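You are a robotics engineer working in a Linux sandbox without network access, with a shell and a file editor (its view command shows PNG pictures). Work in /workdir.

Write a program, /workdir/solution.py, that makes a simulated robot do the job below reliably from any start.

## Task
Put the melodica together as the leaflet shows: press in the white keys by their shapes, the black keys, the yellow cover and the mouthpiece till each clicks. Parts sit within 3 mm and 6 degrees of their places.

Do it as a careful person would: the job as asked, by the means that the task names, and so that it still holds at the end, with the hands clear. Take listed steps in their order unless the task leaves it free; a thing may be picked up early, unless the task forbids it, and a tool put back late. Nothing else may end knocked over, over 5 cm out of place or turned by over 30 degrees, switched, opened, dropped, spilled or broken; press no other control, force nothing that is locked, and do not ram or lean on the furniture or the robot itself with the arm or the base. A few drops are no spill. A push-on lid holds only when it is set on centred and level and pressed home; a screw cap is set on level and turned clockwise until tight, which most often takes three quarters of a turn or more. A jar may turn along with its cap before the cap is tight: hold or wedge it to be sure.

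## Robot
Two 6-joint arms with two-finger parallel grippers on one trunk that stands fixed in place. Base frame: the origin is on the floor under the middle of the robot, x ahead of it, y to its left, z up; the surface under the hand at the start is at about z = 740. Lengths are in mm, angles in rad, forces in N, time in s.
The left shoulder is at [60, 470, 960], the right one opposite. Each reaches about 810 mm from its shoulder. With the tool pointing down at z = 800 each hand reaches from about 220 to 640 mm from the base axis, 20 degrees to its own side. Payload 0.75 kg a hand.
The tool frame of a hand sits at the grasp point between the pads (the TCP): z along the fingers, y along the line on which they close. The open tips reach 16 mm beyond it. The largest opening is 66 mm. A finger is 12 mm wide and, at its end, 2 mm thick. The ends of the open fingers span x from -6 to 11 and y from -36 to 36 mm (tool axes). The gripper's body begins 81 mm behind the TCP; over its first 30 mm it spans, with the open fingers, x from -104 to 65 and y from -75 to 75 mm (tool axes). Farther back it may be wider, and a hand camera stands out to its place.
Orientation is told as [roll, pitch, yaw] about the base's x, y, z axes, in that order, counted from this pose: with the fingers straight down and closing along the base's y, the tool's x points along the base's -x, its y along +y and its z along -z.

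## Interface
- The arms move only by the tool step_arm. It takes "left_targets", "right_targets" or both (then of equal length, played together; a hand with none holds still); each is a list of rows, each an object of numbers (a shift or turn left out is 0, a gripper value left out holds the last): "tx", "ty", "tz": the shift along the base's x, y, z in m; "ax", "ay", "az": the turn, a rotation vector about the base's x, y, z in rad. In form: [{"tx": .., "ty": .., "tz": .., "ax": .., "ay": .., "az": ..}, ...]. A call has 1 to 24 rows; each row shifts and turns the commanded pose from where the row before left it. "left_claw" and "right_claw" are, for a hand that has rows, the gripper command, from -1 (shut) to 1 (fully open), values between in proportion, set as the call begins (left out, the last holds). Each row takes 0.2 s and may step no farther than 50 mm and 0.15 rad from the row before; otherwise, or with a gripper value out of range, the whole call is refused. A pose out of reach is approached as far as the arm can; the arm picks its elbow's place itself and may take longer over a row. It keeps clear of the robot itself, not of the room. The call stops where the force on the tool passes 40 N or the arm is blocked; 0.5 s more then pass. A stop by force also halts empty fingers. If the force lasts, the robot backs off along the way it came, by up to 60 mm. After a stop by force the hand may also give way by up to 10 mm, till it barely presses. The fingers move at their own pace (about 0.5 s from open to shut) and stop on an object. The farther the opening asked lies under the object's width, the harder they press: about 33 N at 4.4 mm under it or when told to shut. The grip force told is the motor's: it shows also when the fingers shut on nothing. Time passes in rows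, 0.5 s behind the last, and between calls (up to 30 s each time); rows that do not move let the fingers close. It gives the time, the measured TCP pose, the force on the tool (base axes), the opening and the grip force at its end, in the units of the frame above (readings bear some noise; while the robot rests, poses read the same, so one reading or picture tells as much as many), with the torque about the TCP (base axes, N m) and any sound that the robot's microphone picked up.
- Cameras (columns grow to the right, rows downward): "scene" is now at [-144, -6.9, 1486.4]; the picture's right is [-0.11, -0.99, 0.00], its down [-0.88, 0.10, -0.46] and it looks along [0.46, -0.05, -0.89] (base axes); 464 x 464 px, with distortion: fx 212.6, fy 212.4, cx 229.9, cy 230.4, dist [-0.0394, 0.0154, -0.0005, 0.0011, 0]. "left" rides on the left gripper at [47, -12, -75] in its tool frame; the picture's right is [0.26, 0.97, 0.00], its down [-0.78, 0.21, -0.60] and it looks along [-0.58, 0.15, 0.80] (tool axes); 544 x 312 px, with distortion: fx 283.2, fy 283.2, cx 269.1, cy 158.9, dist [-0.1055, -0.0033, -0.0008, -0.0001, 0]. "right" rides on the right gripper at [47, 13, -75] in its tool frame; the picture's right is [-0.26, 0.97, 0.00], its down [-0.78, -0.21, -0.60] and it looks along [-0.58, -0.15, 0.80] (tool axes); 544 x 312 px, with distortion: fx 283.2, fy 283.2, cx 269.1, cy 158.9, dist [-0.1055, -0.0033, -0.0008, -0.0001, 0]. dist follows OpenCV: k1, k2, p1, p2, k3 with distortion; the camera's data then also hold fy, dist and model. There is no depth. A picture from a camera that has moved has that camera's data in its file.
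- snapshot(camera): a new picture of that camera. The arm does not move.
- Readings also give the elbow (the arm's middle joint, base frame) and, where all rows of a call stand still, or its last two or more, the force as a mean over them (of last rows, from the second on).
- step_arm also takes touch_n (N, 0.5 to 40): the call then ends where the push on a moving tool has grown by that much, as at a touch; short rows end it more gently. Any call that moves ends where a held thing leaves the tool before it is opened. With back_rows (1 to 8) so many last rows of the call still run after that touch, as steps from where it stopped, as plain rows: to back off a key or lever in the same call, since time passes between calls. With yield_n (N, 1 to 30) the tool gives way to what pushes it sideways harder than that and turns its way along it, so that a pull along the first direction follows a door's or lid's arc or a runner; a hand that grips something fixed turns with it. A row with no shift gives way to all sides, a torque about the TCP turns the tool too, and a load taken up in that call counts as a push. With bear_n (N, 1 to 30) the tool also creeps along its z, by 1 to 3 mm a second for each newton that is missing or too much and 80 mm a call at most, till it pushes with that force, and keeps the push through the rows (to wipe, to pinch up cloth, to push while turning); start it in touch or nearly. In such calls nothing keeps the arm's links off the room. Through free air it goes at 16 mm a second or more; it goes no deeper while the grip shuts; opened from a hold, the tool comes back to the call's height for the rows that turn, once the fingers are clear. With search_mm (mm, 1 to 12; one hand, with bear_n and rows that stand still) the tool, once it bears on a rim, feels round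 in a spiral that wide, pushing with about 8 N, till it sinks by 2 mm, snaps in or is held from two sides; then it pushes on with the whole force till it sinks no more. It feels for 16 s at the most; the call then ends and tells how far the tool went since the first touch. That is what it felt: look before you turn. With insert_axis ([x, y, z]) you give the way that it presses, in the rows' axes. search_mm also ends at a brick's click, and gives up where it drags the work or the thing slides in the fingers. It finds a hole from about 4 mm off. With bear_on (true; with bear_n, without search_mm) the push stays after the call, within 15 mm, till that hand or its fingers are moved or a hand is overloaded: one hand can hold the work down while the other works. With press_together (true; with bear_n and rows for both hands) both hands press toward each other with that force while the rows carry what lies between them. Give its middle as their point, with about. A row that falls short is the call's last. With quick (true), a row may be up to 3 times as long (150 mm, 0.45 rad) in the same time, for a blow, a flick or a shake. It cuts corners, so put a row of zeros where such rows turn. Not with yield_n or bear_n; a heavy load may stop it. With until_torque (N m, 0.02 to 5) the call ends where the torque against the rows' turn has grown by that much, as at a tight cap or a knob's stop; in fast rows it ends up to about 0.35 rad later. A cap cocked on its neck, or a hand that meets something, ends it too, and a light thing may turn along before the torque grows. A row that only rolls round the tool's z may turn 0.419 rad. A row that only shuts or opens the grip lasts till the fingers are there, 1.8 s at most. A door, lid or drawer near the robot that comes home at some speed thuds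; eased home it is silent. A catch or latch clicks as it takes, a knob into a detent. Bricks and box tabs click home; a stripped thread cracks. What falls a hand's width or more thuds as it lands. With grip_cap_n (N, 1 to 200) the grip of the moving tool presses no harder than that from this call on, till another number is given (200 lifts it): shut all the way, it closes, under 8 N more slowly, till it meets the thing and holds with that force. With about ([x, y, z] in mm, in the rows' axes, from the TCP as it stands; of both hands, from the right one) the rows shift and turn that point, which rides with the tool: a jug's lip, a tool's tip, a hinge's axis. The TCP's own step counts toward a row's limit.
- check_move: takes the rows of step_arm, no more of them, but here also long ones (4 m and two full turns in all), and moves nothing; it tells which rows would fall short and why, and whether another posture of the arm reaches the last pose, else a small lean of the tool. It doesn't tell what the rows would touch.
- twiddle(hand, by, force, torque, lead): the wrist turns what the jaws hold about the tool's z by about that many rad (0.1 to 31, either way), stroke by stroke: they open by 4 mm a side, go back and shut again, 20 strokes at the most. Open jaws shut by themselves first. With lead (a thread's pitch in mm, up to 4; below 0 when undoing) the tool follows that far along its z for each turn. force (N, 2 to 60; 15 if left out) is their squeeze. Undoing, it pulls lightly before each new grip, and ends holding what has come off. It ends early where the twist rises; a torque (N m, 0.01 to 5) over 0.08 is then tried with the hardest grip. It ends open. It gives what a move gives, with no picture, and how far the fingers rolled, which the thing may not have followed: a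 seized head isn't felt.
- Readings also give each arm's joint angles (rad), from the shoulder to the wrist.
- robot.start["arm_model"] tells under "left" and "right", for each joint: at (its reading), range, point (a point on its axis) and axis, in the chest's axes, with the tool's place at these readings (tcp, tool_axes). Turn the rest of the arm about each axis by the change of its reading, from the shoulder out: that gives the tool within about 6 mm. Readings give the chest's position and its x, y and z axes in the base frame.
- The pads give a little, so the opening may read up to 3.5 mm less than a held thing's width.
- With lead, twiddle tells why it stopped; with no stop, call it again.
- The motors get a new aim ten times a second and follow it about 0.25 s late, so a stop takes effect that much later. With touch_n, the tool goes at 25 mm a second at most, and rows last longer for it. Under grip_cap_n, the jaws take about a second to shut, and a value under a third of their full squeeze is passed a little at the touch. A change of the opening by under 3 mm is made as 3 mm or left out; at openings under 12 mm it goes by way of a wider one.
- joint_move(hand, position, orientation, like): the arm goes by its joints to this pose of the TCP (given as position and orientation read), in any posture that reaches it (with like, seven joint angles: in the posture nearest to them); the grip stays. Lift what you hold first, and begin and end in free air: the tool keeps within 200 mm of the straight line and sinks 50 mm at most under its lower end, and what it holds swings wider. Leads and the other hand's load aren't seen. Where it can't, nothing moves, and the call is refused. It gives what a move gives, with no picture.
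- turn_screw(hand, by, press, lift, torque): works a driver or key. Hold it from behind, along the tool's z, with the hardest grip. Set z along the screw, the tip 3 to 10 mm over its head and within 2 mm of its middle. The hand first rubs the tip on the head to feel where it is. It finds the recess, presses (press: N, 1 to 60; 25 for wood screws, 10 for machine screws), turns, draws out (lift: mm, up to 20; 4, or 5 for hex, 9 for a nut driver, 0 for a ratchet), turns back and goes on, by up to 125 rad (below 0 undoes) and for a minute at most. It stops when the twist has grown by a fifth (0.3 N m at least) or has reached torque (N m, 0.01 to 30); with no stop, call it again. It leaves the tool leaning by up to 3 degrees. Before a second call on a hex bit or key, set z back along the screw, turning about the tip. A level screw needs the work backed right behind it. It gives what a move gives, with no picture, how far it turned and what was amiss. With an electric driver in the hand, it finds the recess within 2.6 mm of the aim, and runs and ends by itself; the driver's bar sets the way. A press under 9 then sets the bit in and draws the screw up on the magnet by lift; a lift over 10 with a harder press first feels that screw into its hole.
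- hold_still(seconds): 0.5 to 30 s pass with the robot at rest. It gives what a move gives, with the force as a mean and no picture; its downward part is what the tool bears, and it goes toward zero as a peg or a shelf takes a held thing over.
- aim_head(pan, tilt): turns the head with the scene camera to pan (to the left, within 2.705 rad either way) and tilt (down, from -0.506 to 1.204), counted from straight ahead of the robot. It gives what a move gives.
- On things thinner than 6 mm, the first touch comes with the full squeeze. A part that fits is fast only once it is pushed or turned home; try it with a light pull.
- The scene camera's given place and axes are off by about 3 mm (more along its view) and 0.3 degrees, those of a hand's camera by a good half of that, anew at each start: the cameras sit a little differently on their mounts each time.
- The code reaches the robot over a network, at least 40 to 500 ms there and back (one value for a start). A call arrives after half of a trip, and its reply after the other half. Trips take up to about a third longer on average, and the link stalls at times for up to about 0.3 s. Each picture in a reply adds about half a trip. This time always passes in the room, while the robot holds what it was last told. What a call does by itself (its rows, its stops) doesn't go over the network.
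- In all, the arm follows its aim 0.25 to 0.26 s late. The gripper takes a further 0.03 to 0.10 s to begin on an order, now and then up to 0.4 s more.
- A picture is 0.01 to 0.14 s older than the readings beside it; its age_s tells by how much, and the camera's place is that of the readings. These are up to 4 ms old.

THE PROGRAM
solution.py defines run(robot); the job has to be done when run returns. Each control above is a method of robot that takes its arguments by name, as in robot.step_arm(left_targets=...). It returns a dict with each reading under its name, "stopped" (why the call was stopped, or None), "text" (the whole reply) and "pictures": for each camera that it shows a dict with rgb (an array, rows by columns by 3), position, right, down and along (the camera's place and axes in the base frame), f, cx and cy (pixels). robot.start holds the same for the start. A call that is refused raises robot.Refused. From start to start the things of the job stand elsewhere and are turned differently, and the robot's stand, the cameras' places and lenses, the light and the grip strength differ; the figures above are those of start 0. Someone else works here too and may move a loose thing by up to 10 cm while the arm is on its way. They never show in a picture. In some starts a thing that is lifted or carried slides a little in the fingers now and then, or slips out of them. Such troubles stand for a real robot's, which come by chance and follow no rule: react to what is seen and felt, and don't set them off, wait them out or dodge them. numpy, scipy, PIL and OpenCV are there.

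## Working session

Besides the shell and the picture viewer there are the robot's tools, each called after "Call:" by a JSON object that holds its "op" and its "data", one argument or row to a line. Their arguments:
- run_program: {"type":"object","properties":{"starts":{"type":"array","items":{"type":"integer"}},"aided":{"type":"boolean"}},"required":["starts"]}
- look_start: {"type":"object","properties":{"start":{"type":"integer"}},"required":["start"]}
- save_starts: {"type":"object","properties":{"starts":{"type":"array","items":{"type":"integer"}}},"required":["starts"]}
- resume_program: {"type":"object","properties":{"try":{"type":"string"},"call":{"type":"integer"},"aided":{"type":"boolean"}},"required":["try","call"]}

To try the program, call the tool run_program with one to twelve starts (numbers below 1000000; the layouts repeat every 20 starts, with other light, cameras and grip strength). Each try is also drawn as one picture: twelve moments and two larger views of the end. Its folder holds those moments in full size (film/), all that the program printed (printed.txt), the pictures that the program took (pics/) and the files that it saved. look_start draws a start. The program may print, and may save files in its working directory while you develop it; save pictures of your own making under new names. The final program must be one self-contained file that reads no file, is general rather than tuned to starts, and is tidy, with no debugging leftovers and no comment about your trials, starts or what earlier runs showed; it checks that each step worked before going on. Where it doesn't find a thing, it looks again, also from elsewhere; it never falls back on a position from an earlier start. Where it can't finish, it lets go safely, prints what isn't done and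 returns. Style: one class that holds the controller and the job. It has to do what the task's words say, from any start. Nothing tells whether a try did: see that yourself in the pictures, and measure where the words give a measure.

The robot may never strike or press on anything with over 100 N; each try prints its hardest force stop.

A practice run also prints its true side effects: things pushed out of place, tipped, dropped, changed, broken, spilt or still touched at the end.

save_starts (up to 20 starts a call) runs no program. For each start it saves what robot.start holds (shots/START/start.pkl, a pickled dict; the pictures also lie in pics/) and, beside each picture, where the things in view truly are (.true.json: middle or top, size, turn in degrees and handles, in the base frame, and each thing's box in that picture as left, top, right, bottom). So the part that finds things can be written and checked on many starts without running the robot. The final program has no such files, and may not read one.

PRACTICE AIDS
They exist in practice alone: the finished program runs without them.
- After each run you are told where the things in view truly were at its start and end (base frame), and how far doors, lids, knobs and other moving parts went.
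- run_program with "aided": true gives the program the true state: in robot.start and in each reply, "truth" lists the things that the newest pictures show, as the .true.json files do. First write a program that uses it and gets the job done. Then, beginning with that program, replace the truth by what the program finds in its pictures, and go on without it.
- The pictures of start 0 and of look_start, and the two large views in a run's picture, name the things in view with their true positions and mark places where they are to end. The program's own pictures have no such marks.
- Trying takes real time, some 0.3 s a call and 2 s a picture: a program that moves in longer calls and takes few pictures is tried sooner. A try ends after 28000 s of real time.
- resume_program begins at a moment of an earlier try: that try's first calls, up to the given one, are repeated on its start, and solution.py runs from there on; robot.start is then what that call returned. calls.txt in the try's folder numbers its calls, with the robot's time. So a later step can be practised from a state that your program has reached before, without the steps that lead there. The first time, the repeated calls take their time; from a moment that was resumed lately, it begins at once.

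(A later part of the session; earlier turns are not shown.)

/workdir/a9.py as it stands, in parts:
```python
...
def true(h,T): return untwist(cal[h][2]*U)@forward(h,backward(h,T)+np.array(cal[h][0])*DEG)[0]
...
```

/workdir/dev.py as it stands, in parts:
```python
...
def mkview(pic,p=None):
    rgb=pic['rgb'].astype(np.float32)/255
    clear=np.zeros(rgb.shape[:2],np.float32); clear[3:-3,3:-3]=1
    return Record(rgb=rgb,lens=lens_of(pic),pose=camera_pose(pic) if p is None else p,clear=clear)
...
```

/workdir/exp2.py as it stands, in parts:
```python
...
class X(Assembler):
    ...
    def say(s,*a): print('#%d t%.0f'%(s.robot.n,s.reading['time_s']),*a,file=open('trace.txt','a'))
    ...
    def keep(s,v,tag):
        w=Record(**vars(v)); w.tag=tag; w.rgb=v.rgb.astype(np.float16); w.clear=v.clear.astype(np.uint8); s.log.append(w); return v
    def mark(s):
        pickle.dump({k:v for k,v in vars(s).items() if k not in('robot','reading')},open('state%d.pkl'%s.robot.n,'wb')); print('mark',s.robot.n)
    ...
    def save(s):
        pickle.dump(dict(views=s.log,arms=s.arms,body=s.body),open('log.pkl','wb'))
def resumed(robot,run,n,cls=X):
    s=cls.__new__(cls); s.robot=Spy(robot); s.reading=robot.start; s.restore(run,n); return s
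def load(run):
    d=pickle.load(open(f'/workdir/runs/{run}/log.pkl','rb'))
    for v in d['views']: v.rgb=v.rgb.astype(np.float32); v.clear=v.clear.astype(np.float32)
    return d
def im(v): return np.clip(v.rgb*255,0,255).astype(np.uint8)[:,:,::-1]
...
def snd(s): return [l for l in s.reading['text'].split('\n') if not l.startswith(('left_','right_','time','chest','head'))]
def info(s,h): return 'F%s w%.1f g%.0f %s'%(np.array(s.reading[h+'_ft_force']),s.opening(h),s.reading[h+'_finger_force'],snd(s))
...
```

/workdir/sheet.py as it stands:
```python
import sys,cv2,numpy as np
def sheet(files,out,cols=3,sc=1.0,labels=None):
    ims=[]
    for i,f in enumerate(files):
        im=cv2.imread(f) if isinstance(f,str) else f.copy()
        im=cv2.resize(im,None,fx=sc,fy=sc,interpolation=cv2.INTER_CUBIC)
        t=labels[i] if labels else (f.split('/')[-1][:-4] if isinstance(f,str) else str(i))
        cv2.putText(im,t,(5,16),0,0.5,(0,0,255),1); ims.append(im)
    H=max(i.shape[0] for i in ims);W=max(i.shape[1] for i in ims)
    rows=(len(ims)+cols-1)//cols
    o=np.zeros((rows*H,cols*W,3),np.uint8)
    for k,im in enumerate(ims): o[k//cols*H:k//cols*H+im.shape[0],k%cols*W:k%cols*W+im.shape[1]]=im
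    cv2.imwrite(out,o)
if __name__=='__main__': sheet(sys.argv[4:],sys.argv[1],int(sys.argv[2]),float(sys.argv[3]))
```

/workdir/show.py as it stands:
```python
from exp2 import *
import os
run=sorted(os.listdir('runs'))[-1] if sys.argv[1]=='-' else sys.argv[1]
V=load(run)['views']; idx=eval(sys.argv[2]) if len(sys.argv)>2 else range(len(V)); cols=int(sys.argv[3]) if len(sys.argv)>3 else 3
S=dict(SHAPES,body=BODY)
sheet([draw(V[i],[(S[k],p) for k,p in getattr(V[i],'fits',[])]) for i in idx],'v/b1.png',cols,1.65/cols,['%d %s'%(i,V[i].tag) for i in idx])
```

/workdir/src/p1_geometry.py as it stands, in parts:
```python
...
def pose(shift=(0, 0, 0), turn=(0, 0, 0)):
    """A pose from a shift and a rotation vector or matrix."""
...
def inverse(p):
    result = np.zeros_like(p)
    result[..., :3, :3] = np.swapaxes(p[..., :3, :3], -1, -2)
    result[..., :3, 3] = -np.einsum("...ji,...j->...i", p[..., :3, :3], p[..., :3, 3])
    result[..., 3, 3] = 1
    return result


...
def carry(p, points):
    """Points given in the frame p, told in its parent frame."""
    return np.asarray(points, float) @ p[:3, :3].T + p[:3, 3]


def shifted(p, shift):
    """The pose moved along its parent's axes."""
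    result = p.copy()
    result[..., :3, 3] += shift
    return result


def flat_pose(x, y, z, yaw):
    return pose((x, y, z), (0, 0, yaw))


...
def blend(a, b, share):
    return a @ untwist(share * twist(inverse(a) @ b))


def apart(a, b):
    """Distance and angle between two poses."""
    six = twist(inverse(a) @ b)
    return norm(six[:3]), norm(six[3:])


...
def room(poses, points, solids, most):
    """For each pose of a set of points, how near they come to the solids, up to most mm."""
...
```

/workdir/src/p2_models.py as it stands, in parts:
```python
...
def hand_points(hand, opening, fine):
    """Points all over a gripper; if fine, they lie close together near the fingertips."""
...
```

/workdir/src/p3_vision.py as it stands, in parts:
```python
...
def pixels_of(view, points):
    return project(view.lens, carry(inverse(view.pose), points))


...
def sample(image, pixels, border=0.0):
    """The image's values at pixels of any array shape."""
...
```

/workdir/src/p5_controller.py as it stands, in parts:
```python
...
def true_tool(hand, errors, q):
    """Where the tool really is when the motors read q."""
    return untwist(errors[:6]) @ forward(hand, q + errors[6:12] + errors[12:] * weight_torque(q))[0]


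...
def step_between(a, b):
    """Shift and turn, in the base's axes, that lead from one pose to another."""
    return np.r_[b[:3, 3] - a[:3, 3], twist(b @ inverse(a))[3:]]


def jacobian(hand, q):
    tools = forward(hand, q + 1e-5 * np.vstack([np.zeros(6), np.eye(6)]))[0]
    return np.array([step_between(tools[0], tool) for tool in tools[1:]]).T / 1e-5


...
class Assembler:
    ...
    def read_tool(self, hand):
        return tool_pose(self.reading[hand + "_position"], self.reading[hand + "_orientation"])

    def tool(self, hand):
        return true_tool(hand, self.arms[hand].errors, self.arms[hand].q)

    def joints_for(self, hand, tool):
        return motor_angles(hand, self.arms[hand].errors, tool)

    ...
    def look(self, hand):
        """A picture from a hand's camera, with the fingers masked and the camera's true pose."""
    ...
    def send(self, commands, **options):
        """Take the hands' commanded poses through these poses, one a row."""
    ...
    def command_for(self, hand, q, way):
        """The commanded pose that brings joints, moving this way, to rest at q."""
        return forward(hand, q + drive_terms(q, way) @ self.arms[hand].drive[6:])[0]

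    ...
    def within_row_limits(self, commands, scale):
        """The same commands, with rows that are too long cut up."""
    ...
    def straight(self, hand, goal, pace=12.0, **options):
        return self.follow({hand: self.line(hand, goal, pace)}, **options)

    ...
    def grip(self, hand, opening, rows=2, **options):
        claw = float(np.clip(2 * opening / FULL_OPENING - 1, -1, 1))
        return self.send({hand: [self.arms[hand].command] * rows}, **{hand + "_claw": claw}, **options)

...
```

```bash
cd /workdir && cat runs/016_start0/trace.txt; python show.py - "0,5,-1" 2
```

```text
#186 t206 2 [-5.13 -4.25 -1.2 ] [ 4.59 -4.31 -2.6 ] [] [ 2.21 -0.96  0.32  0.16 -0.21 -0.2 ] [-2.29 -2.72  0.24 -0.14 -0.08  0.09] [(' body', [428.0, -70.0, 758.0], -94.0, 0), ('piece', [420.0, 94.0, 760.0], -179.0, 90), (' rest', [364.0, 182.0, 746.0], -54.0, 0)] [-1.51  5.68  6.24  0.61 18.49 -0.31]
#188 t208 4 [-8.78 -5.19  2.5 ] [ 6.9  -2.85  0.7 ] [] [ 2.32 -3.01  0.93 -0.08  0.17 -0.01] [-2.99 -4.05  0.43 -0.3  -0.19  0.06] [(' body', [427.0, -69.0, 758.0], -94.0, 0), ('piece', [418.0, 94.0, 760.0], -172.0, 89), (' rest', [364.0, 182.0, 746.0], -54.0, 0)] [ 6.48 11.3   6.17 -0.37 44.13  0.34]
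#190 t210 6 [-15.22 -10.82   3.6 ] [ 7.73 -4.7   3.  ] [] [ 0.67 -7.1   0.6  -1.08  1.11 -0.11] [-5.58 -6.94  0.11 -0.53 -0.26  0.73] [(' body', [425.0, -66.0, 758.0], -93.0, 0), ('piece', [414.0, 96.0, 761.0], -153.0, 88), (' rest', [364.0, 182.0, 746.0], -54.0, 0)] [11.07 16.25 16.13 -1.3  77.32  1.25]
#192 t211 8 [-2.24  5.06  3.6 ] [12.53 -7.59  3.3 ] [] [ -1.59 -12.08  -0.84  -2.03   1.83  -0.46] [-8.02 -9.49 -1.2  -0.59 -0.49  1.48] [(' body', [421.0, -63.0, 758.0], -92.0, 0), ('piece', [409.0, 99.0, 759.0], 147.0, 92), (' rest', [364.0, 182.0, 746.0], -54.0, 0)] [13.68  7.97  2.69  0.17 12.99  2.62]
#194 t213 10 [-4.11  6.14  5.1 ] [12.64 -3.18  5.6 ] [] [ 7.39 -6.07 -1.7   0.14 -0.42 -1.54] [ -3.14 -11.64  -1.33  -2.4   -1.65   0.01] [(' body', [423.0, -69.0, 758.0], -94.0, 0), ('piece', [415.0, 89.0, 758.0], 138.0, 94), (' rest', [364.0, 182.0, 746.0], -54.0, 0)] [21.58 -3.89 -6.54  1.49 -4.46 -6.69]
#196 t214 12 [-26.53 -14.07   1.  ] [13.09  0.56  3.6 ] [] [ 9.85  5.16  5.41  1.58 -1.05 -0.59] [-0.93 -4.26 -1.2  -1.49 -0.84 -0.96] [(' body', [433.0, -72.0, 762.0], -95.0, 1), ('piece', [427.0, 86.0, 765.0], 152.0, 93)] [29.48 16.19 12.28 -0.43 99.2  -9.01]
#198 t216 14 [-19.71  -9.62   4.6 ] [ 6.37  6.73 -0.9 ] [] [  1.97 -10.89   0.04  -2.48   2.32   0.96] [-9.82 -5.78 -0.72 -0.2   0.19  1.31] [(' body', [422.0, -62.0, 758.0], -92.0, 0), ('piece', [409.0, 96.0, 760.0], -172.0, 89), (' rest', [364.0, 182.0, 746.0], -54.0, 0)] [20.14 18.39 14.26  0.69 98.44  0.93]
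#200 t217 16 [-6.72 12.28  8.6 ] [22.9  -6.81  4.  ] [] [  1.82 -10.85  -0.24  -2.01   1.88   0.84] [-10.09   4.53   1.89   1.66   0.47   1.2 ] [(' body', [422.0, -61.0, 758.0], -92.0, 0), ('piece', [409.0, 96.0, 760.0], 179.0, 90), (' rest', [364.0, 182.0, 746.0], -54.0, 0)] [38.29 -5.2   1.4   0.27  2.84 -0.22]
#202 t219 18 [-18.57   3.49  -1.1 ] [21.48 -2.09  6.1 ] [] [11.91  2.11 -0.63  1.52 -1.38 -2.24] [ 0.26 -0.63 -0.09 -1.49 -1.07 -1.33] [(' body', [429.0, -73.0, 758.0], -95.0, 0), ('piece', [423.0, 84.0, 759.0], 151.0, 93)] [56.33 -6.17  7.69  0.13 25.95 -7.7 ]
#204 t220 20 [-33.71 -17.65   1.5 ] [16.41  9.5   6.4 ] [] [11.35  2.3   4.15  0.74 -0.65 -1.65] [-0.01  0.17 -0.67 -0.69 -0.4  -1.14] [(' body', [429.0, -72.0, 761.0], -95.0, 1), ('piece', [423.0, 85.0, 764.0], 156.0, 92)] [ 41.23  14.42  20.87  -2.79 123.09 -10.72]
#206 t222 22 [-21.91  -0.64   6.3 ] [19.13  1.76 -3.1 ] [] [ 3.4  -9.87  0.46 -2.48  2.55  1.11] [-8.46  3.72 -0.36  1.64  1.22  1.28] [(' body', [424.0, -63.0, 758.0], -92.0, 0), ('piece', [410.0, 94.0, 761.0], -156.0, 88), (' rest', [364.0, 182.0, 746.0], -54.0, 0)] [48.48  6.99 17.44 -1.48 80.79 -0.7 ]
#208 t223 24 [2.67 3.58 0.2 ] [-1.28  1.22 -1.  ] ['stops so far: 1', 'stopped in row 4 (left hand): the arm was blocked (hand on something outside); the commanded pose is now the measured one'] [ 5.73 -7.5  -0.01 -1.    0.93 -0.1 ] [-6.46  3.17 -0.32  1.26  0.3   0.88] [(' body', [424.0, -65.0, 758.0], -93.0, 0), ('piece', [413.0, 92.0, 760.0], 179.0, 90), (' rest', [364.0, 182.0, 746.0], -54.0, 0)] [-74.27  -5.4    1.38 -28.97 -19.48  10.52]
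```

View /workdir/v/b1.png

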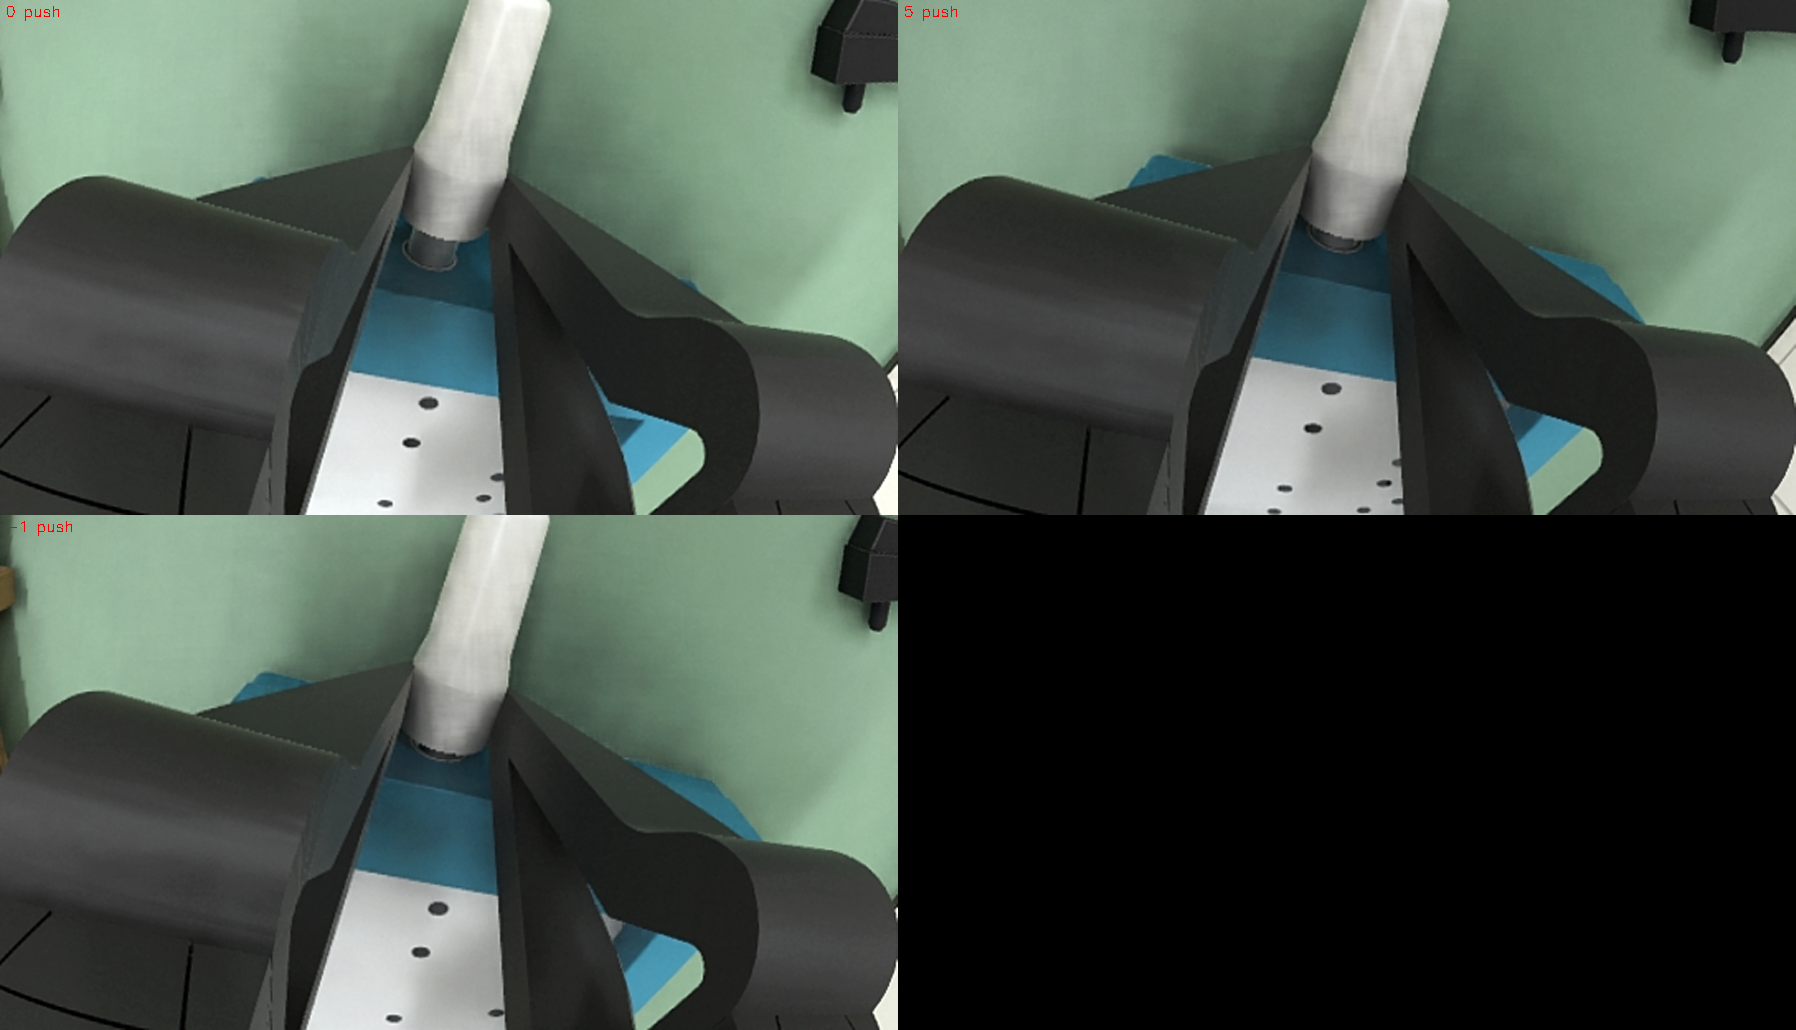

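```bash
cd /workdir && cat > b1.py <<'E'
from exp2 import *
st=pickle.load(open('runs/014_start0/state184.pkl','rb')); a=st['arms']['left']
g=inverse(a.held.pose); print(g, carry(g,TIP))
T=true_tool('left',a.errors,a.q); rel=inverse(st['body']@SOCKET)@T; print(rel,carry(rel,TIP), (rel@a.held.pose)[:3,3])
for out in (0,2,4,6):
    r=shifted(rel,-(rel@a.held.pose)[:3,3]-[out,0,0]); print(out,room(SOCKET@r,hand_points('left',19,True),BODY.solids,20))
E
python b1.py; grep -n "G(" runs/013_start0/solution.py
```

```text
[[-1.   -0.02 -0.02 -4.91]
 [-0.02  1.    0.01 -0.04]
 [ 0.02  0.01 -1.   14.61]
 [ 0.    0.    0.    1.  ]] [-8.61  0.09 -0.74]
[[ -1.    -0.02  -0.02 -15.57]
 [ -0.02   1.     0.01   1.85]
 [  0.02   0.01  -1.    14.38]
 [  0.     0.     0.     1.  ]] [-19.37   1.98  -0.94] [-10.76   1.89  -0.26]
0 [-1.79]
2 [-0.55]
4 [0.75]
6 [1.99]
9:        s.grip('right',0,1); H=s.body@G((121,-18,36.5))@pose(turn=(0,0,-np.pi/2)); s.jm('right',shifted(H,[0,0,25]))
10:        pick(s,h,'mouthpiece',flat_pose(376.52,167.3,756.5,-53.53*DEG),pose(turn=(0,0,-np.pi/2))@G((0,-9,-2.5)),32)
```

```bash
cd /workdir && cat > solution.py <<'E'
import sys; sys.path.insert(0,'/workdir')
from exp2 import *
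K=np.array([50,265,227,78,37,10.4])
def tr(s): return [t['centre'] for t in s.robot.truth if 'body' in t['name'] or t['name'].endswith('mouthpiece')]
def ramp(s,fs,h='left',o='right'):
    ax=s.body[:3,0]; T={k:s.tool(k) for k in HANDS}; bias=0
    for f in fs:
        C={}
        for k,F in ((h,ax*(f-bias)-1*UP),(o,-ax*(f+bias)-.1*f*UP)):
            t=shifted(T[k],ax*(ax@(s.tool(k)-T[k])[:3,3])); q=s.joints_for(k,t); J=jacobian(k,q)[:3]/1e3
            c=s.command_for(k,q+J.T@F/K,np.zeros(6)); n=int(apart(s.arms[k].command,c)[0]/12)+1; C[k]=c,n
        n=max(c[1] for c in C.values())
        s.send({k:[blend(s.arms[k].command,C[k][0],min(1,(i+1)/n)) for i in range(n+2)] for k in C}); d={k:np.kron(np.eye(2),s.body[:3,:3].T)@step_between(T[k],s.tool(k)) for k in HANDS}; bias=.3*(d[o][0]+3)
        s.keep(s.look(h),'push')
        s.say(f,s.reading['left_ft_force']@s.body[:3,:3],s.reading['right_ft_force']@s.body[:3,:3],[x for x in snd(s) if 'allow' not in x],d[h]*U,d[o]*U,tr(s))
        if 'snap' in s.reading['text'] or s.reading['stopped']: break
def run(robot):
    s=resumed(robot,'014_start0',184); h='left'; o='right'; a=s.arms[h]; seat=SOCKET
    try:
        ramp(s,(3,6,9,0))
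        s.grip(h,32); s.straight(h,shifted(s.tool(h),-s.body[:3,0]*14-3*UP),4); s.grip(h,0,4); s.say(info(s,h)); s.mark()
        ramp(s,(3,6,9,12,15,18,21,24,27))
        ramp(s,(0,))
    finally: s.save()
E
```

```text
(no output)
```

Call:
{"op": "resume_program", "data": {
  "try": "014_start0",
  "call": 184,
  "aided": true
}}

```text
start 0: the program ran to its end; ended at 227 s after 25 calls; force stops 0; side effects: melodica mouthpiece is still touched; picture: runs/017_start0/film.png
truly, at the start (base frame, mm): melodica body middle [430.0, -65.0, 758.0], turned -94.0 degrees; white melodica key middle [348.0, -378.0, 758.0], turned -90.0 degrees; white melodica key middle [348.0, -243.0, 758.0], turned -90.0 degrees; white melodica key middle [488.0, -333.0, 758.0], turned -90.0 degrees; white melodica key middle [373.0, -497.0, 750.0], turned 67.0 degrees; white melodica key middle [348.0, -288.0, 758.0], turned -90.0 degrees; white melodica key middle [488.0, -378.0, 758.0], turned -90.0 degrees; white melodica key middle [488.0, -243.0, 758.0], turned -90.0 degrees; white melodica key middle [348.0, -333.0, 758.0], turned -90.0 degrees; white melodica key middle [505.0, -489.0, 753.0], turned 12.0 degrees; white melodica key middle [488.0, -288.0, 758.0], turned -90.0 degrees; black melodica key middle [612.0, 443.0, 748.0], turned 76.0 degrees; black melodica key middle [567.0, 380.0, 762.0], turned -58.0 degrees; black melodica key middle [288.0, 209.0, 745.0], turned 2.0 degrees; black melodica key middle [531.0, 143.0, 745.0], turned 113.0 degrees; black melodica key middle [703.0, 405.0, 749.0], turned 40.0 degrees
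truly, at the end (base frame, mm): melodica body middle [433.0, -67.0, 758.0], turned -94.0 degrees; white melodica key middle [348.0, -378.0, 758.0], turned -90.0 degrees; white melodica key middle [348.0, -243.0, 758.0], turned -90.0 degrees; white melodica key middle [488.0, -333.0, 758.0], turned -90.0 degrees; white melodica key middle [373.0, -497.0, 750.0], turned 67.0 degrees; white melodica key middle [348.0, -288.0, 758.0], turned -90.0 degrees; white melodica key middle [488.0, -378.0, 758.0], turned -90.0 degrees; white melodica key middle [424.0, -99.0, 774.0], turned -94.0 degrees; white melodica key middle [348.0, -333.0, 758.0], turned -90.0 degrees; white melodica key middle [505.0, -489.0, 753.0], turned 12.0 degrees; white melodica key middle [488.0, -288.0, 758.0], turned -90.0 degrees; black melodica key middle [288.0, 209.0, 745.0], turned 2.0 degrees; black melodica key middle [531.0, 143.0, 745.0], turned 113.0 degrees; black melodica key middle [703.0, 405.0, 749.0], turned 40.0 degrees; hinge cover middle [269.0, 1.0, 753.0], turned -94.0 degrees; mouthpiece middle [424.0, 85.0, 760.0], turned 172.0 degrees
mark 195
```

```bash
cd /workdir && cat runs/017_start0/trace.txt
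```

```text
#186 t206 3 [-5.04 -2.54 -0.6 ] [ 4.12 -1.63 -2.1 ] [] [ 3.03 -0.62  0.25  0.46 -0.32  0.13] [-1.75 -1.98 -0.06 -0.02 -0.08 -0.04] [[429.0, -70.0, 758.0], [420.0, 93.0, 760.0]]
#188 t208 6 [-13.1   -6.58   2.  ] [10.39 -2.52 -1.3 ] [] [ 6.27  0.48  2.56  0.7  -0.47 -0.19] [-3.33 -0.48  0.68  0.5  -0.02 -0.41] [[430.0, -69.0, 759.0], [421.0, 90.0, 762.0]]
#190 t210 9 [-25.73 -14.02   1.2 ] [15.57 -6.59 -1.  ] [] [ 7.15  1.33  1.18  0.87 -0.46 -0.31] [-3.19 -0.86  0.78  0.39 -0.08 -0.63] [[430.0, -69.0, 759.0], [422.0, 89.0, 761.0]]
#192 t211 0 [-8.25 -8.66  0.8 ] [-0.58  1.16 -0.5 ] [] [ 7.   -0.94  2.33  0.18 -0.21 -0.16] [-3.16 -0.88  0.86  0.26  0.03 -0.09] [[429.0, -69.0, 759.0], [420.0, 89.0, 762.0]]
#195 t216 F[ 13.  -12.8  -0.1] w17.2 g33 ["left joints allow a turn about the tool's z of: [2.269, -3.84]"]
#197 t217 3 [-0.07  4.1  -0.1 ] [3.07 2.11 0.7 ] [] [ 0.6   0.52  0.01  0.23 -0.16 -0.13] [ 0.31  0.75 -0.06  0.34 -0.23 -0.12] [[429.0, -69.0, 758.0], [420.0, 88.0, 759.0]]
#199 t219 6 [-5.28  2.56  1.4 ] [ 9.64 -0.27  1.7 ] [] [ 0.18  0.8   0.02  0.23 -0.11  0.05] [-0.43  1.07 -0.27  0.4  -0.   -0.12] [[430.0, -69.0, 758.0], [421.0, 89.0, 759.0]]
#201 t220 9 [-12.98   0.85  -0.4 ] [11.95  1.19  1.5 ] [] [-0.25  1.78 -0.14  0.51 -0.04 -0.13] [-0.97  2.43  0.04  0.79  0.17 -0.13] [[430.0, -68.0, 758.0], [421.0, 89.0, 759.0]]
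#203 t222 12 [-14.85   1.83  -0.7 ] [17.    0.62  2.  ] [] [ 1.02  3.41 -0.42  1.04 -0.37 -0.15] [-0.56  2.27  0.05  0.8   0.06 -0.31] [[432.0, -69.0, 758.0], [423.0, 88.0, 759.0]]
#205 t223 15 [-12.93   7.67   1.5 ] [23.07 -3.29  2.6 ] [] [ 1.88  4.62 -0.72  1.33 -0.76 -0.16] [-0.27  2.5   0.06  0.8  -0.06 -0.42] [[432.0, -69.0, 758.0], [424.0, 87.0, 759.0]]
#207 t225 18 [ 3.44  4.13 -0.5 ] [-0.53  0.47 -0.5 ] ['heard: snap', 'stops so far: 1', 'stopped in row 4 (left hand): the arm was blocked; the commanded pose is now the measured one'] [ 3.93  4.44  0.21  1.61 -0.8  -0.68] [-2.11  3.27  0.09  1.41  0.05 -0.01] [[433.0, -67.0, 758.0], [424.0, 85.0, 760.0]]
#209 t226 0 [7.83 8.93 4.  ] [-0.37  1.08 -0.5 ] ['stops so far: 1'] [ 0.08  0.17  0.03  0.19 -0.06 -0.05] [ 0.09  0.21 -0.1  -0.   -0.    0.  ] [[433.0, -67.0, 758.0], [424.0, 85.0, 760.0]]
```

```bash
cd /workdir
cat > solution.py <<'E'
import sys; sys.path.insert(0,'/workdir')
from exp2 import *
K=np.array([50,265,227,78,37,10.4])
def tr(s): return [t['centre'] for t in s.robot.truth if 'body' in t['name'] or t['name'].endswith('mouthpiece')]
def ramp(s,fs,h='left',o='right'):
    ax=s.body[:3,0]; T={k:s.tool(k) for k in HANDS}; C={}
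    for k,F in ((h,ax-.05*UP),(o,-ax-.1*UP)):
        q=s.arms[k].q; J=jacobian(k,q)[:3]/1e3
        C[k]=[s.command_for(k,q+J.T@F*f/K,np.zeros(6)) for f in fs]
    lag=[apart(s.read_tool(k),C[k][np.argmax(fs)]) for k in HANDS]
    s.send(s.within_row_limits(C,1)); d={k:np.kron(np.eye(2),s.body[:3,:3].T)@step_between(T[k],s.tool(k)) for k in HANDS}
    s.say(np.array(fs),np.array(lag).ravel(),s.reading['left_ft_force']@s.body[:3,:3],s.reading['right_ft_force']@s.body[:3,:3],[x[:90] for x in snd(s) if 'allow' not in x],d[h][:3],d[o][:3])
def run(robot):
    s=resumed(robot,'017_start0',195); h='left'; o='right'; a=s.arms[h]; seat=SOCKET
    try:
        ramp(s,(2,4,6,8,10,12,14,14,14,10,5,0))
        ramp(s,(3,6,9,12,15,18,20,20,20,15,10,5,0))
        ramp(s,(4,8,12,16,20,24,26,26,26,20,10,5,0))
        ramp(s,(4,8,12,16,20,24,28,32,32,32,20,10,5,0))
        ramp(s,np.arange(1,25)*1.5)
        ramp(s,(0,0))
        ramp(s,(4,8,12,12,12,12,12,12,12,12,12,12))
        ramp(s,(0,0))
        ramp(s,(8,16,24,30,30,30,20,10,0))
    finally: s.save()
E
```

```text
(no output)
```

Call:
{"op": "resume_program", "data": {
  "try": "017_start0",
  "call": 195,
  "aided": true
}}

```text
start 0: the program ran to its end; ended at 235 s after 9 calls; force stops 0; side effects: melodica mouthpiece is still touched; picture: runs/018_start0/film.png
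truly, at the start (base frame, mm): melodica body middle [430.0, -65.0, 758.0], turned -94.0 degrees; white melodica key middle [348.0, -378.0, 758.0], turned -90.0 degrees; white melodica key middle [348.0, -243.0, 758.0], turned -90.0 degrees; white melodica key middle [488.0, -333.0, 758.0], turned -90.0 degrees; white melodica key middle [373.0, -497.0, 750.0], turned 67.0 degrees; white melodica key middle [348.0, -288.0, 758.0], turned -90.0 degrees; white melodica key middle [488.0, -378.0, 758.0], turned -90.0 degrees; white melodica key middle [488.0, -243.0, 758.0], turned -90.0 degrees; white melodica key middle [348.0, -333.0, 758.0], turned -90.0 degrees; white melodica key middle [505.0, -489.0, 753.0], turned 12.0 degrees; white melodica key middle [488.0, -288.0, 758.0], turned -90.0 degrees; black melodica key middle [612.0, 443.0, 748.0], turned 76.0 degrees; black melodica key middle [567.0, 380.0, 762.0], turned -58.0 degrees; black melodica key middle [288.0, 209.0, 745.0], turned 2.0 degrees; black melodica key middle [531.0, 143.0, 745.0], turned 113.0 degrees; black melodica key middle [703.0, 405.0, 749.0], turned 40.0 degrees
truly, at the end (base frame, mm): melodica body middle [461.0, -74.0, 758.0], turned -96.0 degrees; white melodica key middle [348.0, -378.0, 758.0], turned -90.0 degrees; white melodica key middle [348.0, -243.0, 758.0], turned -90.0 degrees; white melodica key middle [488.0, -333.0, 758.0], turned -90.0 degrees; white melodica key middle [373.0, -497.0, 750.0], turned 67.0 degrees; white melodica key middle [348.0, -288.0, 758.0], turned -90.0 degrees; white melodica key middle [488.0, -378.0, 758.0], turned -90.0 degrees; white melodica key middle [450.0, -105.0, 774.0], turned -96.0 degrees; white melodica key middle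 [348.0, -333.0, 758.0], turned -90.0 degrees; white melodica key middle [505.0, -489.0, 753.0], turned 12.0 degrees; white melodica key middle [488.0, -288.0, 758.0], turned -90.0 degrees; black melodica key middle [567.0, 380.0, 762.0], turned -58.0 degrees; black melodica key middle [288.0, 209.0, 745.0], turned 2.0 degrees; black melodica key middle [531.0, 143.0, 745.0], turned 113.0 degrees; black melodica key middle [703.0, 405.0, 749.0], turned 40.0 degrees; hinge cover middle [269.0, 1.0, 753.0], turned -94.0 degrees
```

```bash
cd /workdir && cat runs/018_start0/trace.txt
```

```text
#196 t219 [ 2  4  6  8 10 12 14 14 14 10  5  0] [68.06  0.14 43.41  0.09] [-1.55 -2.41  0.5 ] [-4.07  5.44 -3.5 ] ['heard: snap'] [ 2.3  -1.07  0.1 ] [-1.07  0.32 -0.08]
#197 t221 [ 3  6  9 12 15 18 20 20 20 15 10  5  0] [94.86  0.19 61.42  0.13] [3.08 3.41 0.6 ] [-0.27  0.98  0.1 ] ['stops so far: 1', 'stopped in row 9 (left hand): the arm was blocked; the commanded pose is now the measured '] [3.81 4.93 0.22] [ 0.69  1.58 -0.83]
#198 t223 [ 4  8 12 16 20 24 26 26 26 20 10  5  0] [124.84   0.24  80.13   0.17] [ 0.69  1.65 -0.1 ] [ 0.01 -0.1  -1.8 ] ['stops so far: 2', 'stopped in row 7 (left hand): the arm was blocked; the commanded pose is now the measured '] [ 1.48  7.64 -0.16] [ 2.    6.57 -0.  ]
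#199 t225 [ 4  8 12 16 20 24 28 32 32 32 20 10  5  0] [157.19   0.3  101.04   0.21] [3.31 3.02 0.1 ] [-0.57 -0.54 -1.4 ] ['stops so far: 3', 'stopped in row 7 (left hand): the arm was blocked; the commanded pose is now the measured '] [0.01 7.83 0.45] [-0.02  4.19  0.16]
#200 t228 [ 1.5  3.   4.5  6.   7.5  9.  10.5 12.  13.5 15.  16.5 18.  19.5 21.  22.5 24.  25.5 27.  28.5 30.  31.5 33.  34.5 36. ] [181.35   0.34 115.65   0.24] [1.76 2.22 0.2 ] [ 0.66  0.64 -0.5 ] ['stops so far: 4', 'stopped in row 13 (left hand): the arm was blocked; the commanded pose is now the measured'] [ 1.32  3.11 -0.47] [ 0.94  2.59 -0.25]
#201 t229 [0 0] [15.86  0.03  7.46  0.01] [ 2.52  2.87 -0.4 ] [-0.37  0.98 -1.1 ] ['stops so far: 4'] [0. 0. 0.] [-0.01  0.1  -0.  ]
#202 t232 [ 4  8 12 12 12 12 12 12 12 12 12 12] [64.23  0.13 40.02  0.09] [-16.4    0.92   0.7 ] [19.68 -2.11  4.7 ] ['stops so far: 4'] [ 0.72  3.37 -0.13] [0.93 0.87 0.11]
#203 t234 [0 0] [15.96  0.03  7.46  0.01] [-7.44 -8.81  0.4 ] [-2.35  3.65 -2.6 ] ['stops so far: 4'] [-0.72 -0.22  0.09] [-0.53 -0.94 -0.41]
#204 t235 [ 8 16 24 30 30 30 20 10  0] [155.02   0.29  97.4    0.2 ] [-0.33 -1.02 -0.8 ] [-0.23 -1.02 -0.8 ] ['stops so far: 5', 'stopped in row 5 (left hand): the arm was blocked; the commanded pose is now the measured '] [-1.13 10.61 -0.42] [-0.18  3.64  0.14]
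```

```bash
cd /workdir
python - <<'E'
from dev import *
ims=[cv2.imread(f'shots/{k}/pics/000_scene.png')[20:300,12:452] for k in range(20)]
sheet(ims,'v/b1.png',4,1.0,[str(k) for k in range(20)])
E
```

```text
(no output)
```

View /workdir/v/b1.png

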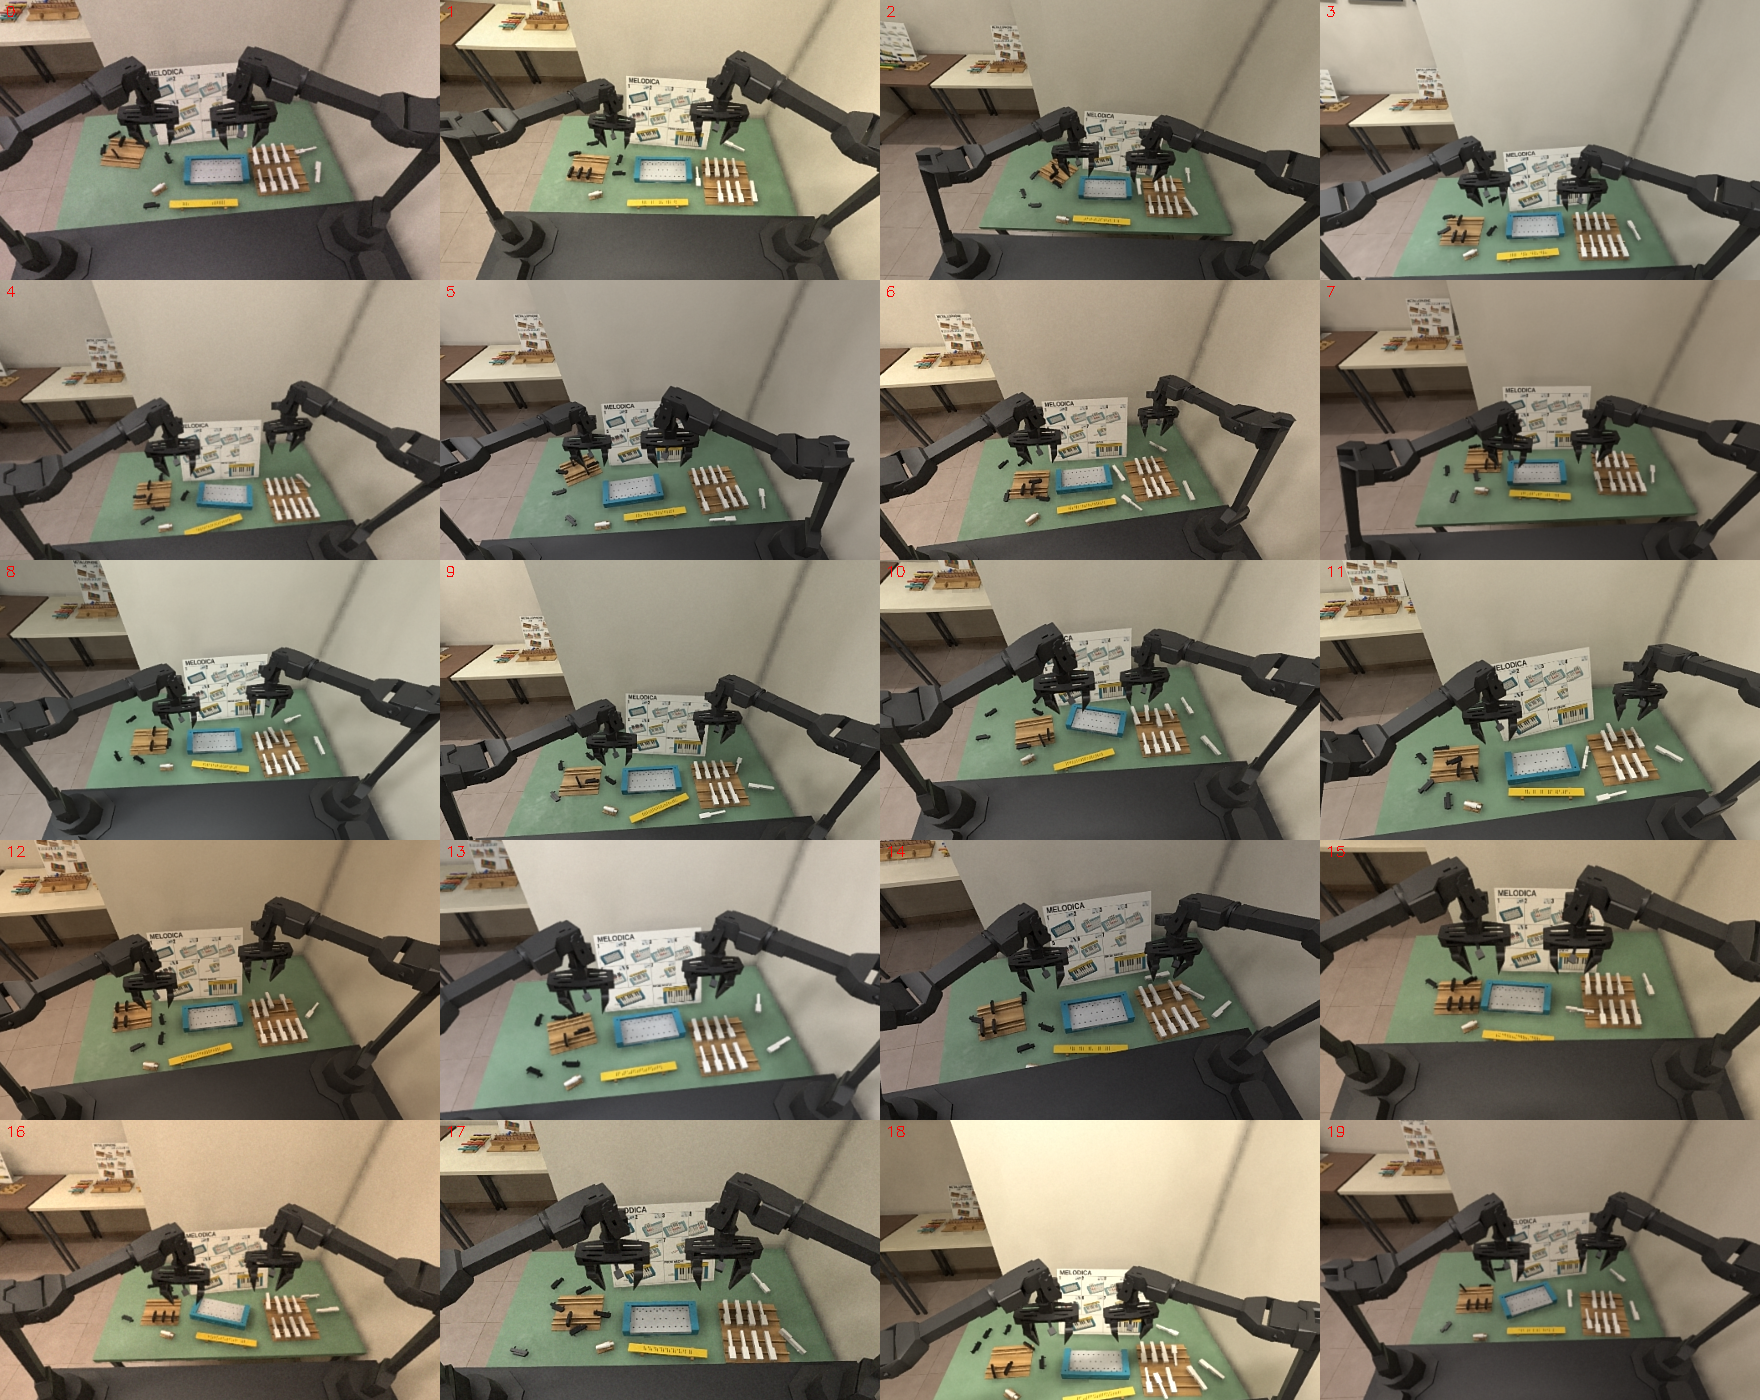

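```bash
cd /workdir && cat > b1.py <<'E'
from exp2 import *
for k in range(20):
    st=pickle.load(open(f'shots/{k}/start.pkl','rb')); v=mkview(st['pictures']['scene']); tr=json.load(open(f'shots/{k}/pics/000_scene.true.json'))['things']
    b=tr[0]; B=flat_pose(*b['centre'][:2],740,b['yaw']*DEG)
    g=np.array([(x,y,740) for x in range(260,780,10) for y in range(-500,500,10)]); c=sample(v.rgb,pixels_of(v,g))+.01
    gr=np.log(c[:,1]**2/c[:,0]/c[:,2]); mat=np.median(c[(gr>.3)&(c[:,1]>c[:,2])&(c[:,1]>c[:,0])],0)
    f=lambda p:np.median(sample(v.rgb,pixels_of(v,carry(B,p))),0)
    ch=lambda c:np.r_[np.log(c[[0,2]]/c[1]),c[1]]
    teal=f([(s*120,y,36) for s in(1,-1) for y in(-30,0,30)]); pl=f([(x,y,24) for x in(-50,0,50) for y in(-20,0,20)])
    print(k,'mat',ch(mat),'teal',ch(teal/mat),'plate',ch(pl/mat),v.pose[:3,3],st['left_position'],st['right_position'])
for run in('006_start0','007_start0'):
  V=load(run)['views']
  for v in V[::4]:
    c=v.rgb.reshape(-1,3)+.01; gr=np.log(c[:,1]**2/c[:,0]/c[:,2]); m=c[(gr>.3)&(c[:,1]>c[:,2])&(c[:,1]>c[:,0])]; print(v.hand,v.tag,np.median(m,0),np.percentile(m[:,1],[5,95]),np.percentile(c[:,1],99.5))
E
python b1.py
```

```text
0 mat [-0.14 -0.2   0.5 ] teal [-0.47  0.37  0.89] plate [0.2  0.21 1.36] [-144.    -6.9 1486.4] [332.1, 119.7, 1036.5] [264.1, -116.2, 1073.4]
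1 mat [-0.15 -0.27  0.61] teal [-0.46  0.31  0.9 ] plate [0.17 0.18 1.42] [-144.    1. 1486.] [385.1, 159.4, 980.6] [316.9, -156.0, 1075.7]
2 mat [-0.17 -0.24  0.49] teal [-0.56  0.35  0.89] plate [0.17 0.18 1.28] [-136.     2.1 1494.4] [342.1, 82.7, 1024.6] [318.7, -151.1, 1026.6]
3 mat [-0.19 -0.19  0.55] teal [-0.44  0.35  0.88] plate [0.18 0.19 1.3 ] [-128.1   -3.3 1505.2] [327.3, 134.4, 1055.0] [313.3, -161.9, 1031.9]
4 mat [-0.17 -0.21  0.53] teal [-0.52  0.36  0.89] plate [0.16 0.2  1.3 ] [-131.9   -7.1 1499.9] [277.7, 78.7, 1085.6] [357.7, -280.2, 1080.5]
5 mat [-0.19 -0.2   0.44] teal [-0.34  0.33  1.01] plate [0.18 0.2  1.58] [-133.4   -4.8 1497.7] [374.3, 182.8, 997.3] [277.2, -77.3, 1082.3]
6 mat [-0.14 -0.24  0.5 ] teal [-0.57  0.37  0.92] plate [0.18 0.18 1.34] [-135.6  -11.1 1495.9] [335.2, 110.9, 1046.8] [470.2, -335.4, 998.1]
7 mat [-0.16 -0.24  0.46] teal [-0.53  0.37  0.92] plate [0.19 0.19 1.32] [-134.1   -3.6 1496.8] [345.1, 69.1, 991.1] [361.8, -207.5, 986.9]
8 mat [-0.22 -0.21  0.54] teal [-0.54  0.36  0.97] plate [0.19 0.19 1.28] [-140.7   -3.5 1489.2] [334.8, 110.2, 1003.4] [366.5, -198.5, 1013.4]
9 mat [-0.21 -0.21  0.51] teal [-0.56  0.37  0.92] plate [0.19 0.18 1.27] [-129.8   -5.9 1502.7] [338.0, 99.9, 1011.1] [392.8, -235.3, 1040.7]
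10 mat [-0.19 -0.23  0.5 ] teal [-0.59  0.38  0.93] plate [0.18 0.2  1.39] [-144.9   -4.7 1485.4] [282.0, 62.1, 1067.9] [371.4, -188.2, 990.0]
11 mat [-0.18 -0.24  0.54] teal [-0.61  0.38  0.92] plate [0.18 0.19 1.35] [-135.2  -11.3 1496.4] [350.1, 31.4, 995.0] [394.2, -385.2, 982.6]
12 mat [-0.09 -0.31  0.47] teal [-0.52  0.34  0.87] plate [0.18 0.19 1.36] [-140.8  -10.  1489.8] [332.5, 117.7, 1004.2] [355.5, -218.1, 1051.6]
13 mat [-0.2  -0.18  0.58] teal [-0.54  0.36  0.9 ] plate [0.19 0.19 1.3 ] [-135.4   -8.1 1495.7] [330.8, 123.6, 1046.1] [366.5, -198.7, 1038.0]
14 mat [-0.18 -0.19  0.45] teal [-0.64  0.39  0.87] plate [0.19 0.19 1.3 ] [-144.1  -12.6 1487.1] [349.8, 40.3, 992.0] [325.7, -312.0, 991.8]
15 mat [-0.13 -0.29  0.49] teal [-0.54  0.37  0.91] plate [0.19 0.2  1.25] [-147.9   -1.4 1482.7] [263.5, 119.5, 1072.0] [269.0, -103.2, 1063.6]
16 mat [-0.1  -0.31  0.57] teal [-0.5   0.36  0.87] plate [0.19 0.19 1.37] [-135.    -2.1 1495.6] [276.1, 84.8, 1067.4] [316.0, -158.5, 1082.5]
17 mat [-0.18 -0.25  0.51] teal [-0.56  0.38  0.9 ] plate [0.2  0.2  1.27] [-136.5   -1.1 1493.7] [274.7, 89.2, 1073.1] [259.7, -126.4, 1081.5]
18 mat [-0.14 -0.28  0.63] teal [-0.49  0.35  0.85] plate [0.18 0.18 1.16] [-126.2   -7.3 1508.7] [277.7, 80.1, 1079.5] [324.1, -137.7, 1025.2]
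19 mat [-0.14 -0.24  0.46] teal [-0.54  0.38  0.91] plate [0.19 0.19 1.25] [-141.4   -2.4 1488.6] [278.5, 75.6, 1079.1] [358.3, -214.3, 1054.0]Traceback (most recent call last):
  File "/workdir/b1.py", line 14, in <module>
    c=v.rgb.reshape(-1,3)+.01; gr=np.log(c[:,1]**2/c[:,0]/c[:,2]); m=c[(gr>.3)&(c[:,1]>c[:,2])&(c[:,1]>c[:,0])]; print(v.hand,v.tag,np.median(m,0),np.percentile(m[:,1],[5,95]),np.percentile(c[:,1],99.5))
                                                                                                                       ^^^^^^
AttributeError: 'types.SimpleNamespace' object has no attribute 'hand'
```

```bash
cd /workdir && cat > b1.py <<'E'
from exp2 import *
for run in('006_start0','007_start0'):
  V=load(run)['views']
  for v in V[::3]:
    c=v.rgb.reshape(-1,3)+.01; gr=np.log(c[:,1]**2/c[:,0]/c[:,2]); m=c[(gr>.3)&(c[:,1]>c[:,2])&(c[:,1]>c[:,0])]; print(v.tag,np.median(m,0),np.percentile(m[:,1],[5,95]),np.percentile(c[:,1],99.5).round(2),c.mean().round(2))
V=load('006_start0')['views']; W=load('007_start0')['views']
sheet([im(v) for v in V[::4][:4]+W[::3]],'v/b1.png',3,1.0)
E
python b1.py
```

```text
scene [0.43 0.5  0.41] [0.38 0.59] 0.83 0.47
white [0.43 0.51 0.41] [0.22 0.62] 1.01 0.4
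w1 [0.39 0.46 0.37] [0.33 0.61] 1.0 0.38
w1 [0.36 0.43 0.34] [0.28 0.59] 0.91 0.33
w2 [0.39 0.46 0.36] [0.28 0.54] 0.93 0.33
rack [0.47 0.56 0.46] [0.37 0.64] 1.01 0.4
body [0.55 0.65 0.54] [0.27 0.71] 0.96 0.47
body [0.37 0.45 0.36] [0.08 0.6 ] 0.95 0.42
cover [0.53 0.63 0.52] [0.38 0.74] 0.92 0.38
coverend [0.31 0.36 0.29] [0.21 0.65] 0.95 0.32
coverend [0.4  0.48 0.38] [0.3 0.6] 0.9 0.33
b1 [0.45 0.54 0.46] [0.17 0.71] 0.72 0.38
b1 [0.48 0.59 0.49] [0.21 0.66] 0.88 0.35
b2 [0.48 0.59 0.49] [0.36 0.67] 0.84 0.41
mouth [0.53 0.63 0.54] [0.21 0.72] 0.99 0.4
mouth [0.54 0.65 0.55] [0.46 0.73] 1.01 0.45
brack [0.56 0.67 0.57] [0.23 0.77] 0.83 0.43
brack [0.46 0.57 0.48] [0.19 0.66] 0.91 0.39
end [0.5  0.61 0.52] [0.21 0.7 ] 0.91 0.44
```

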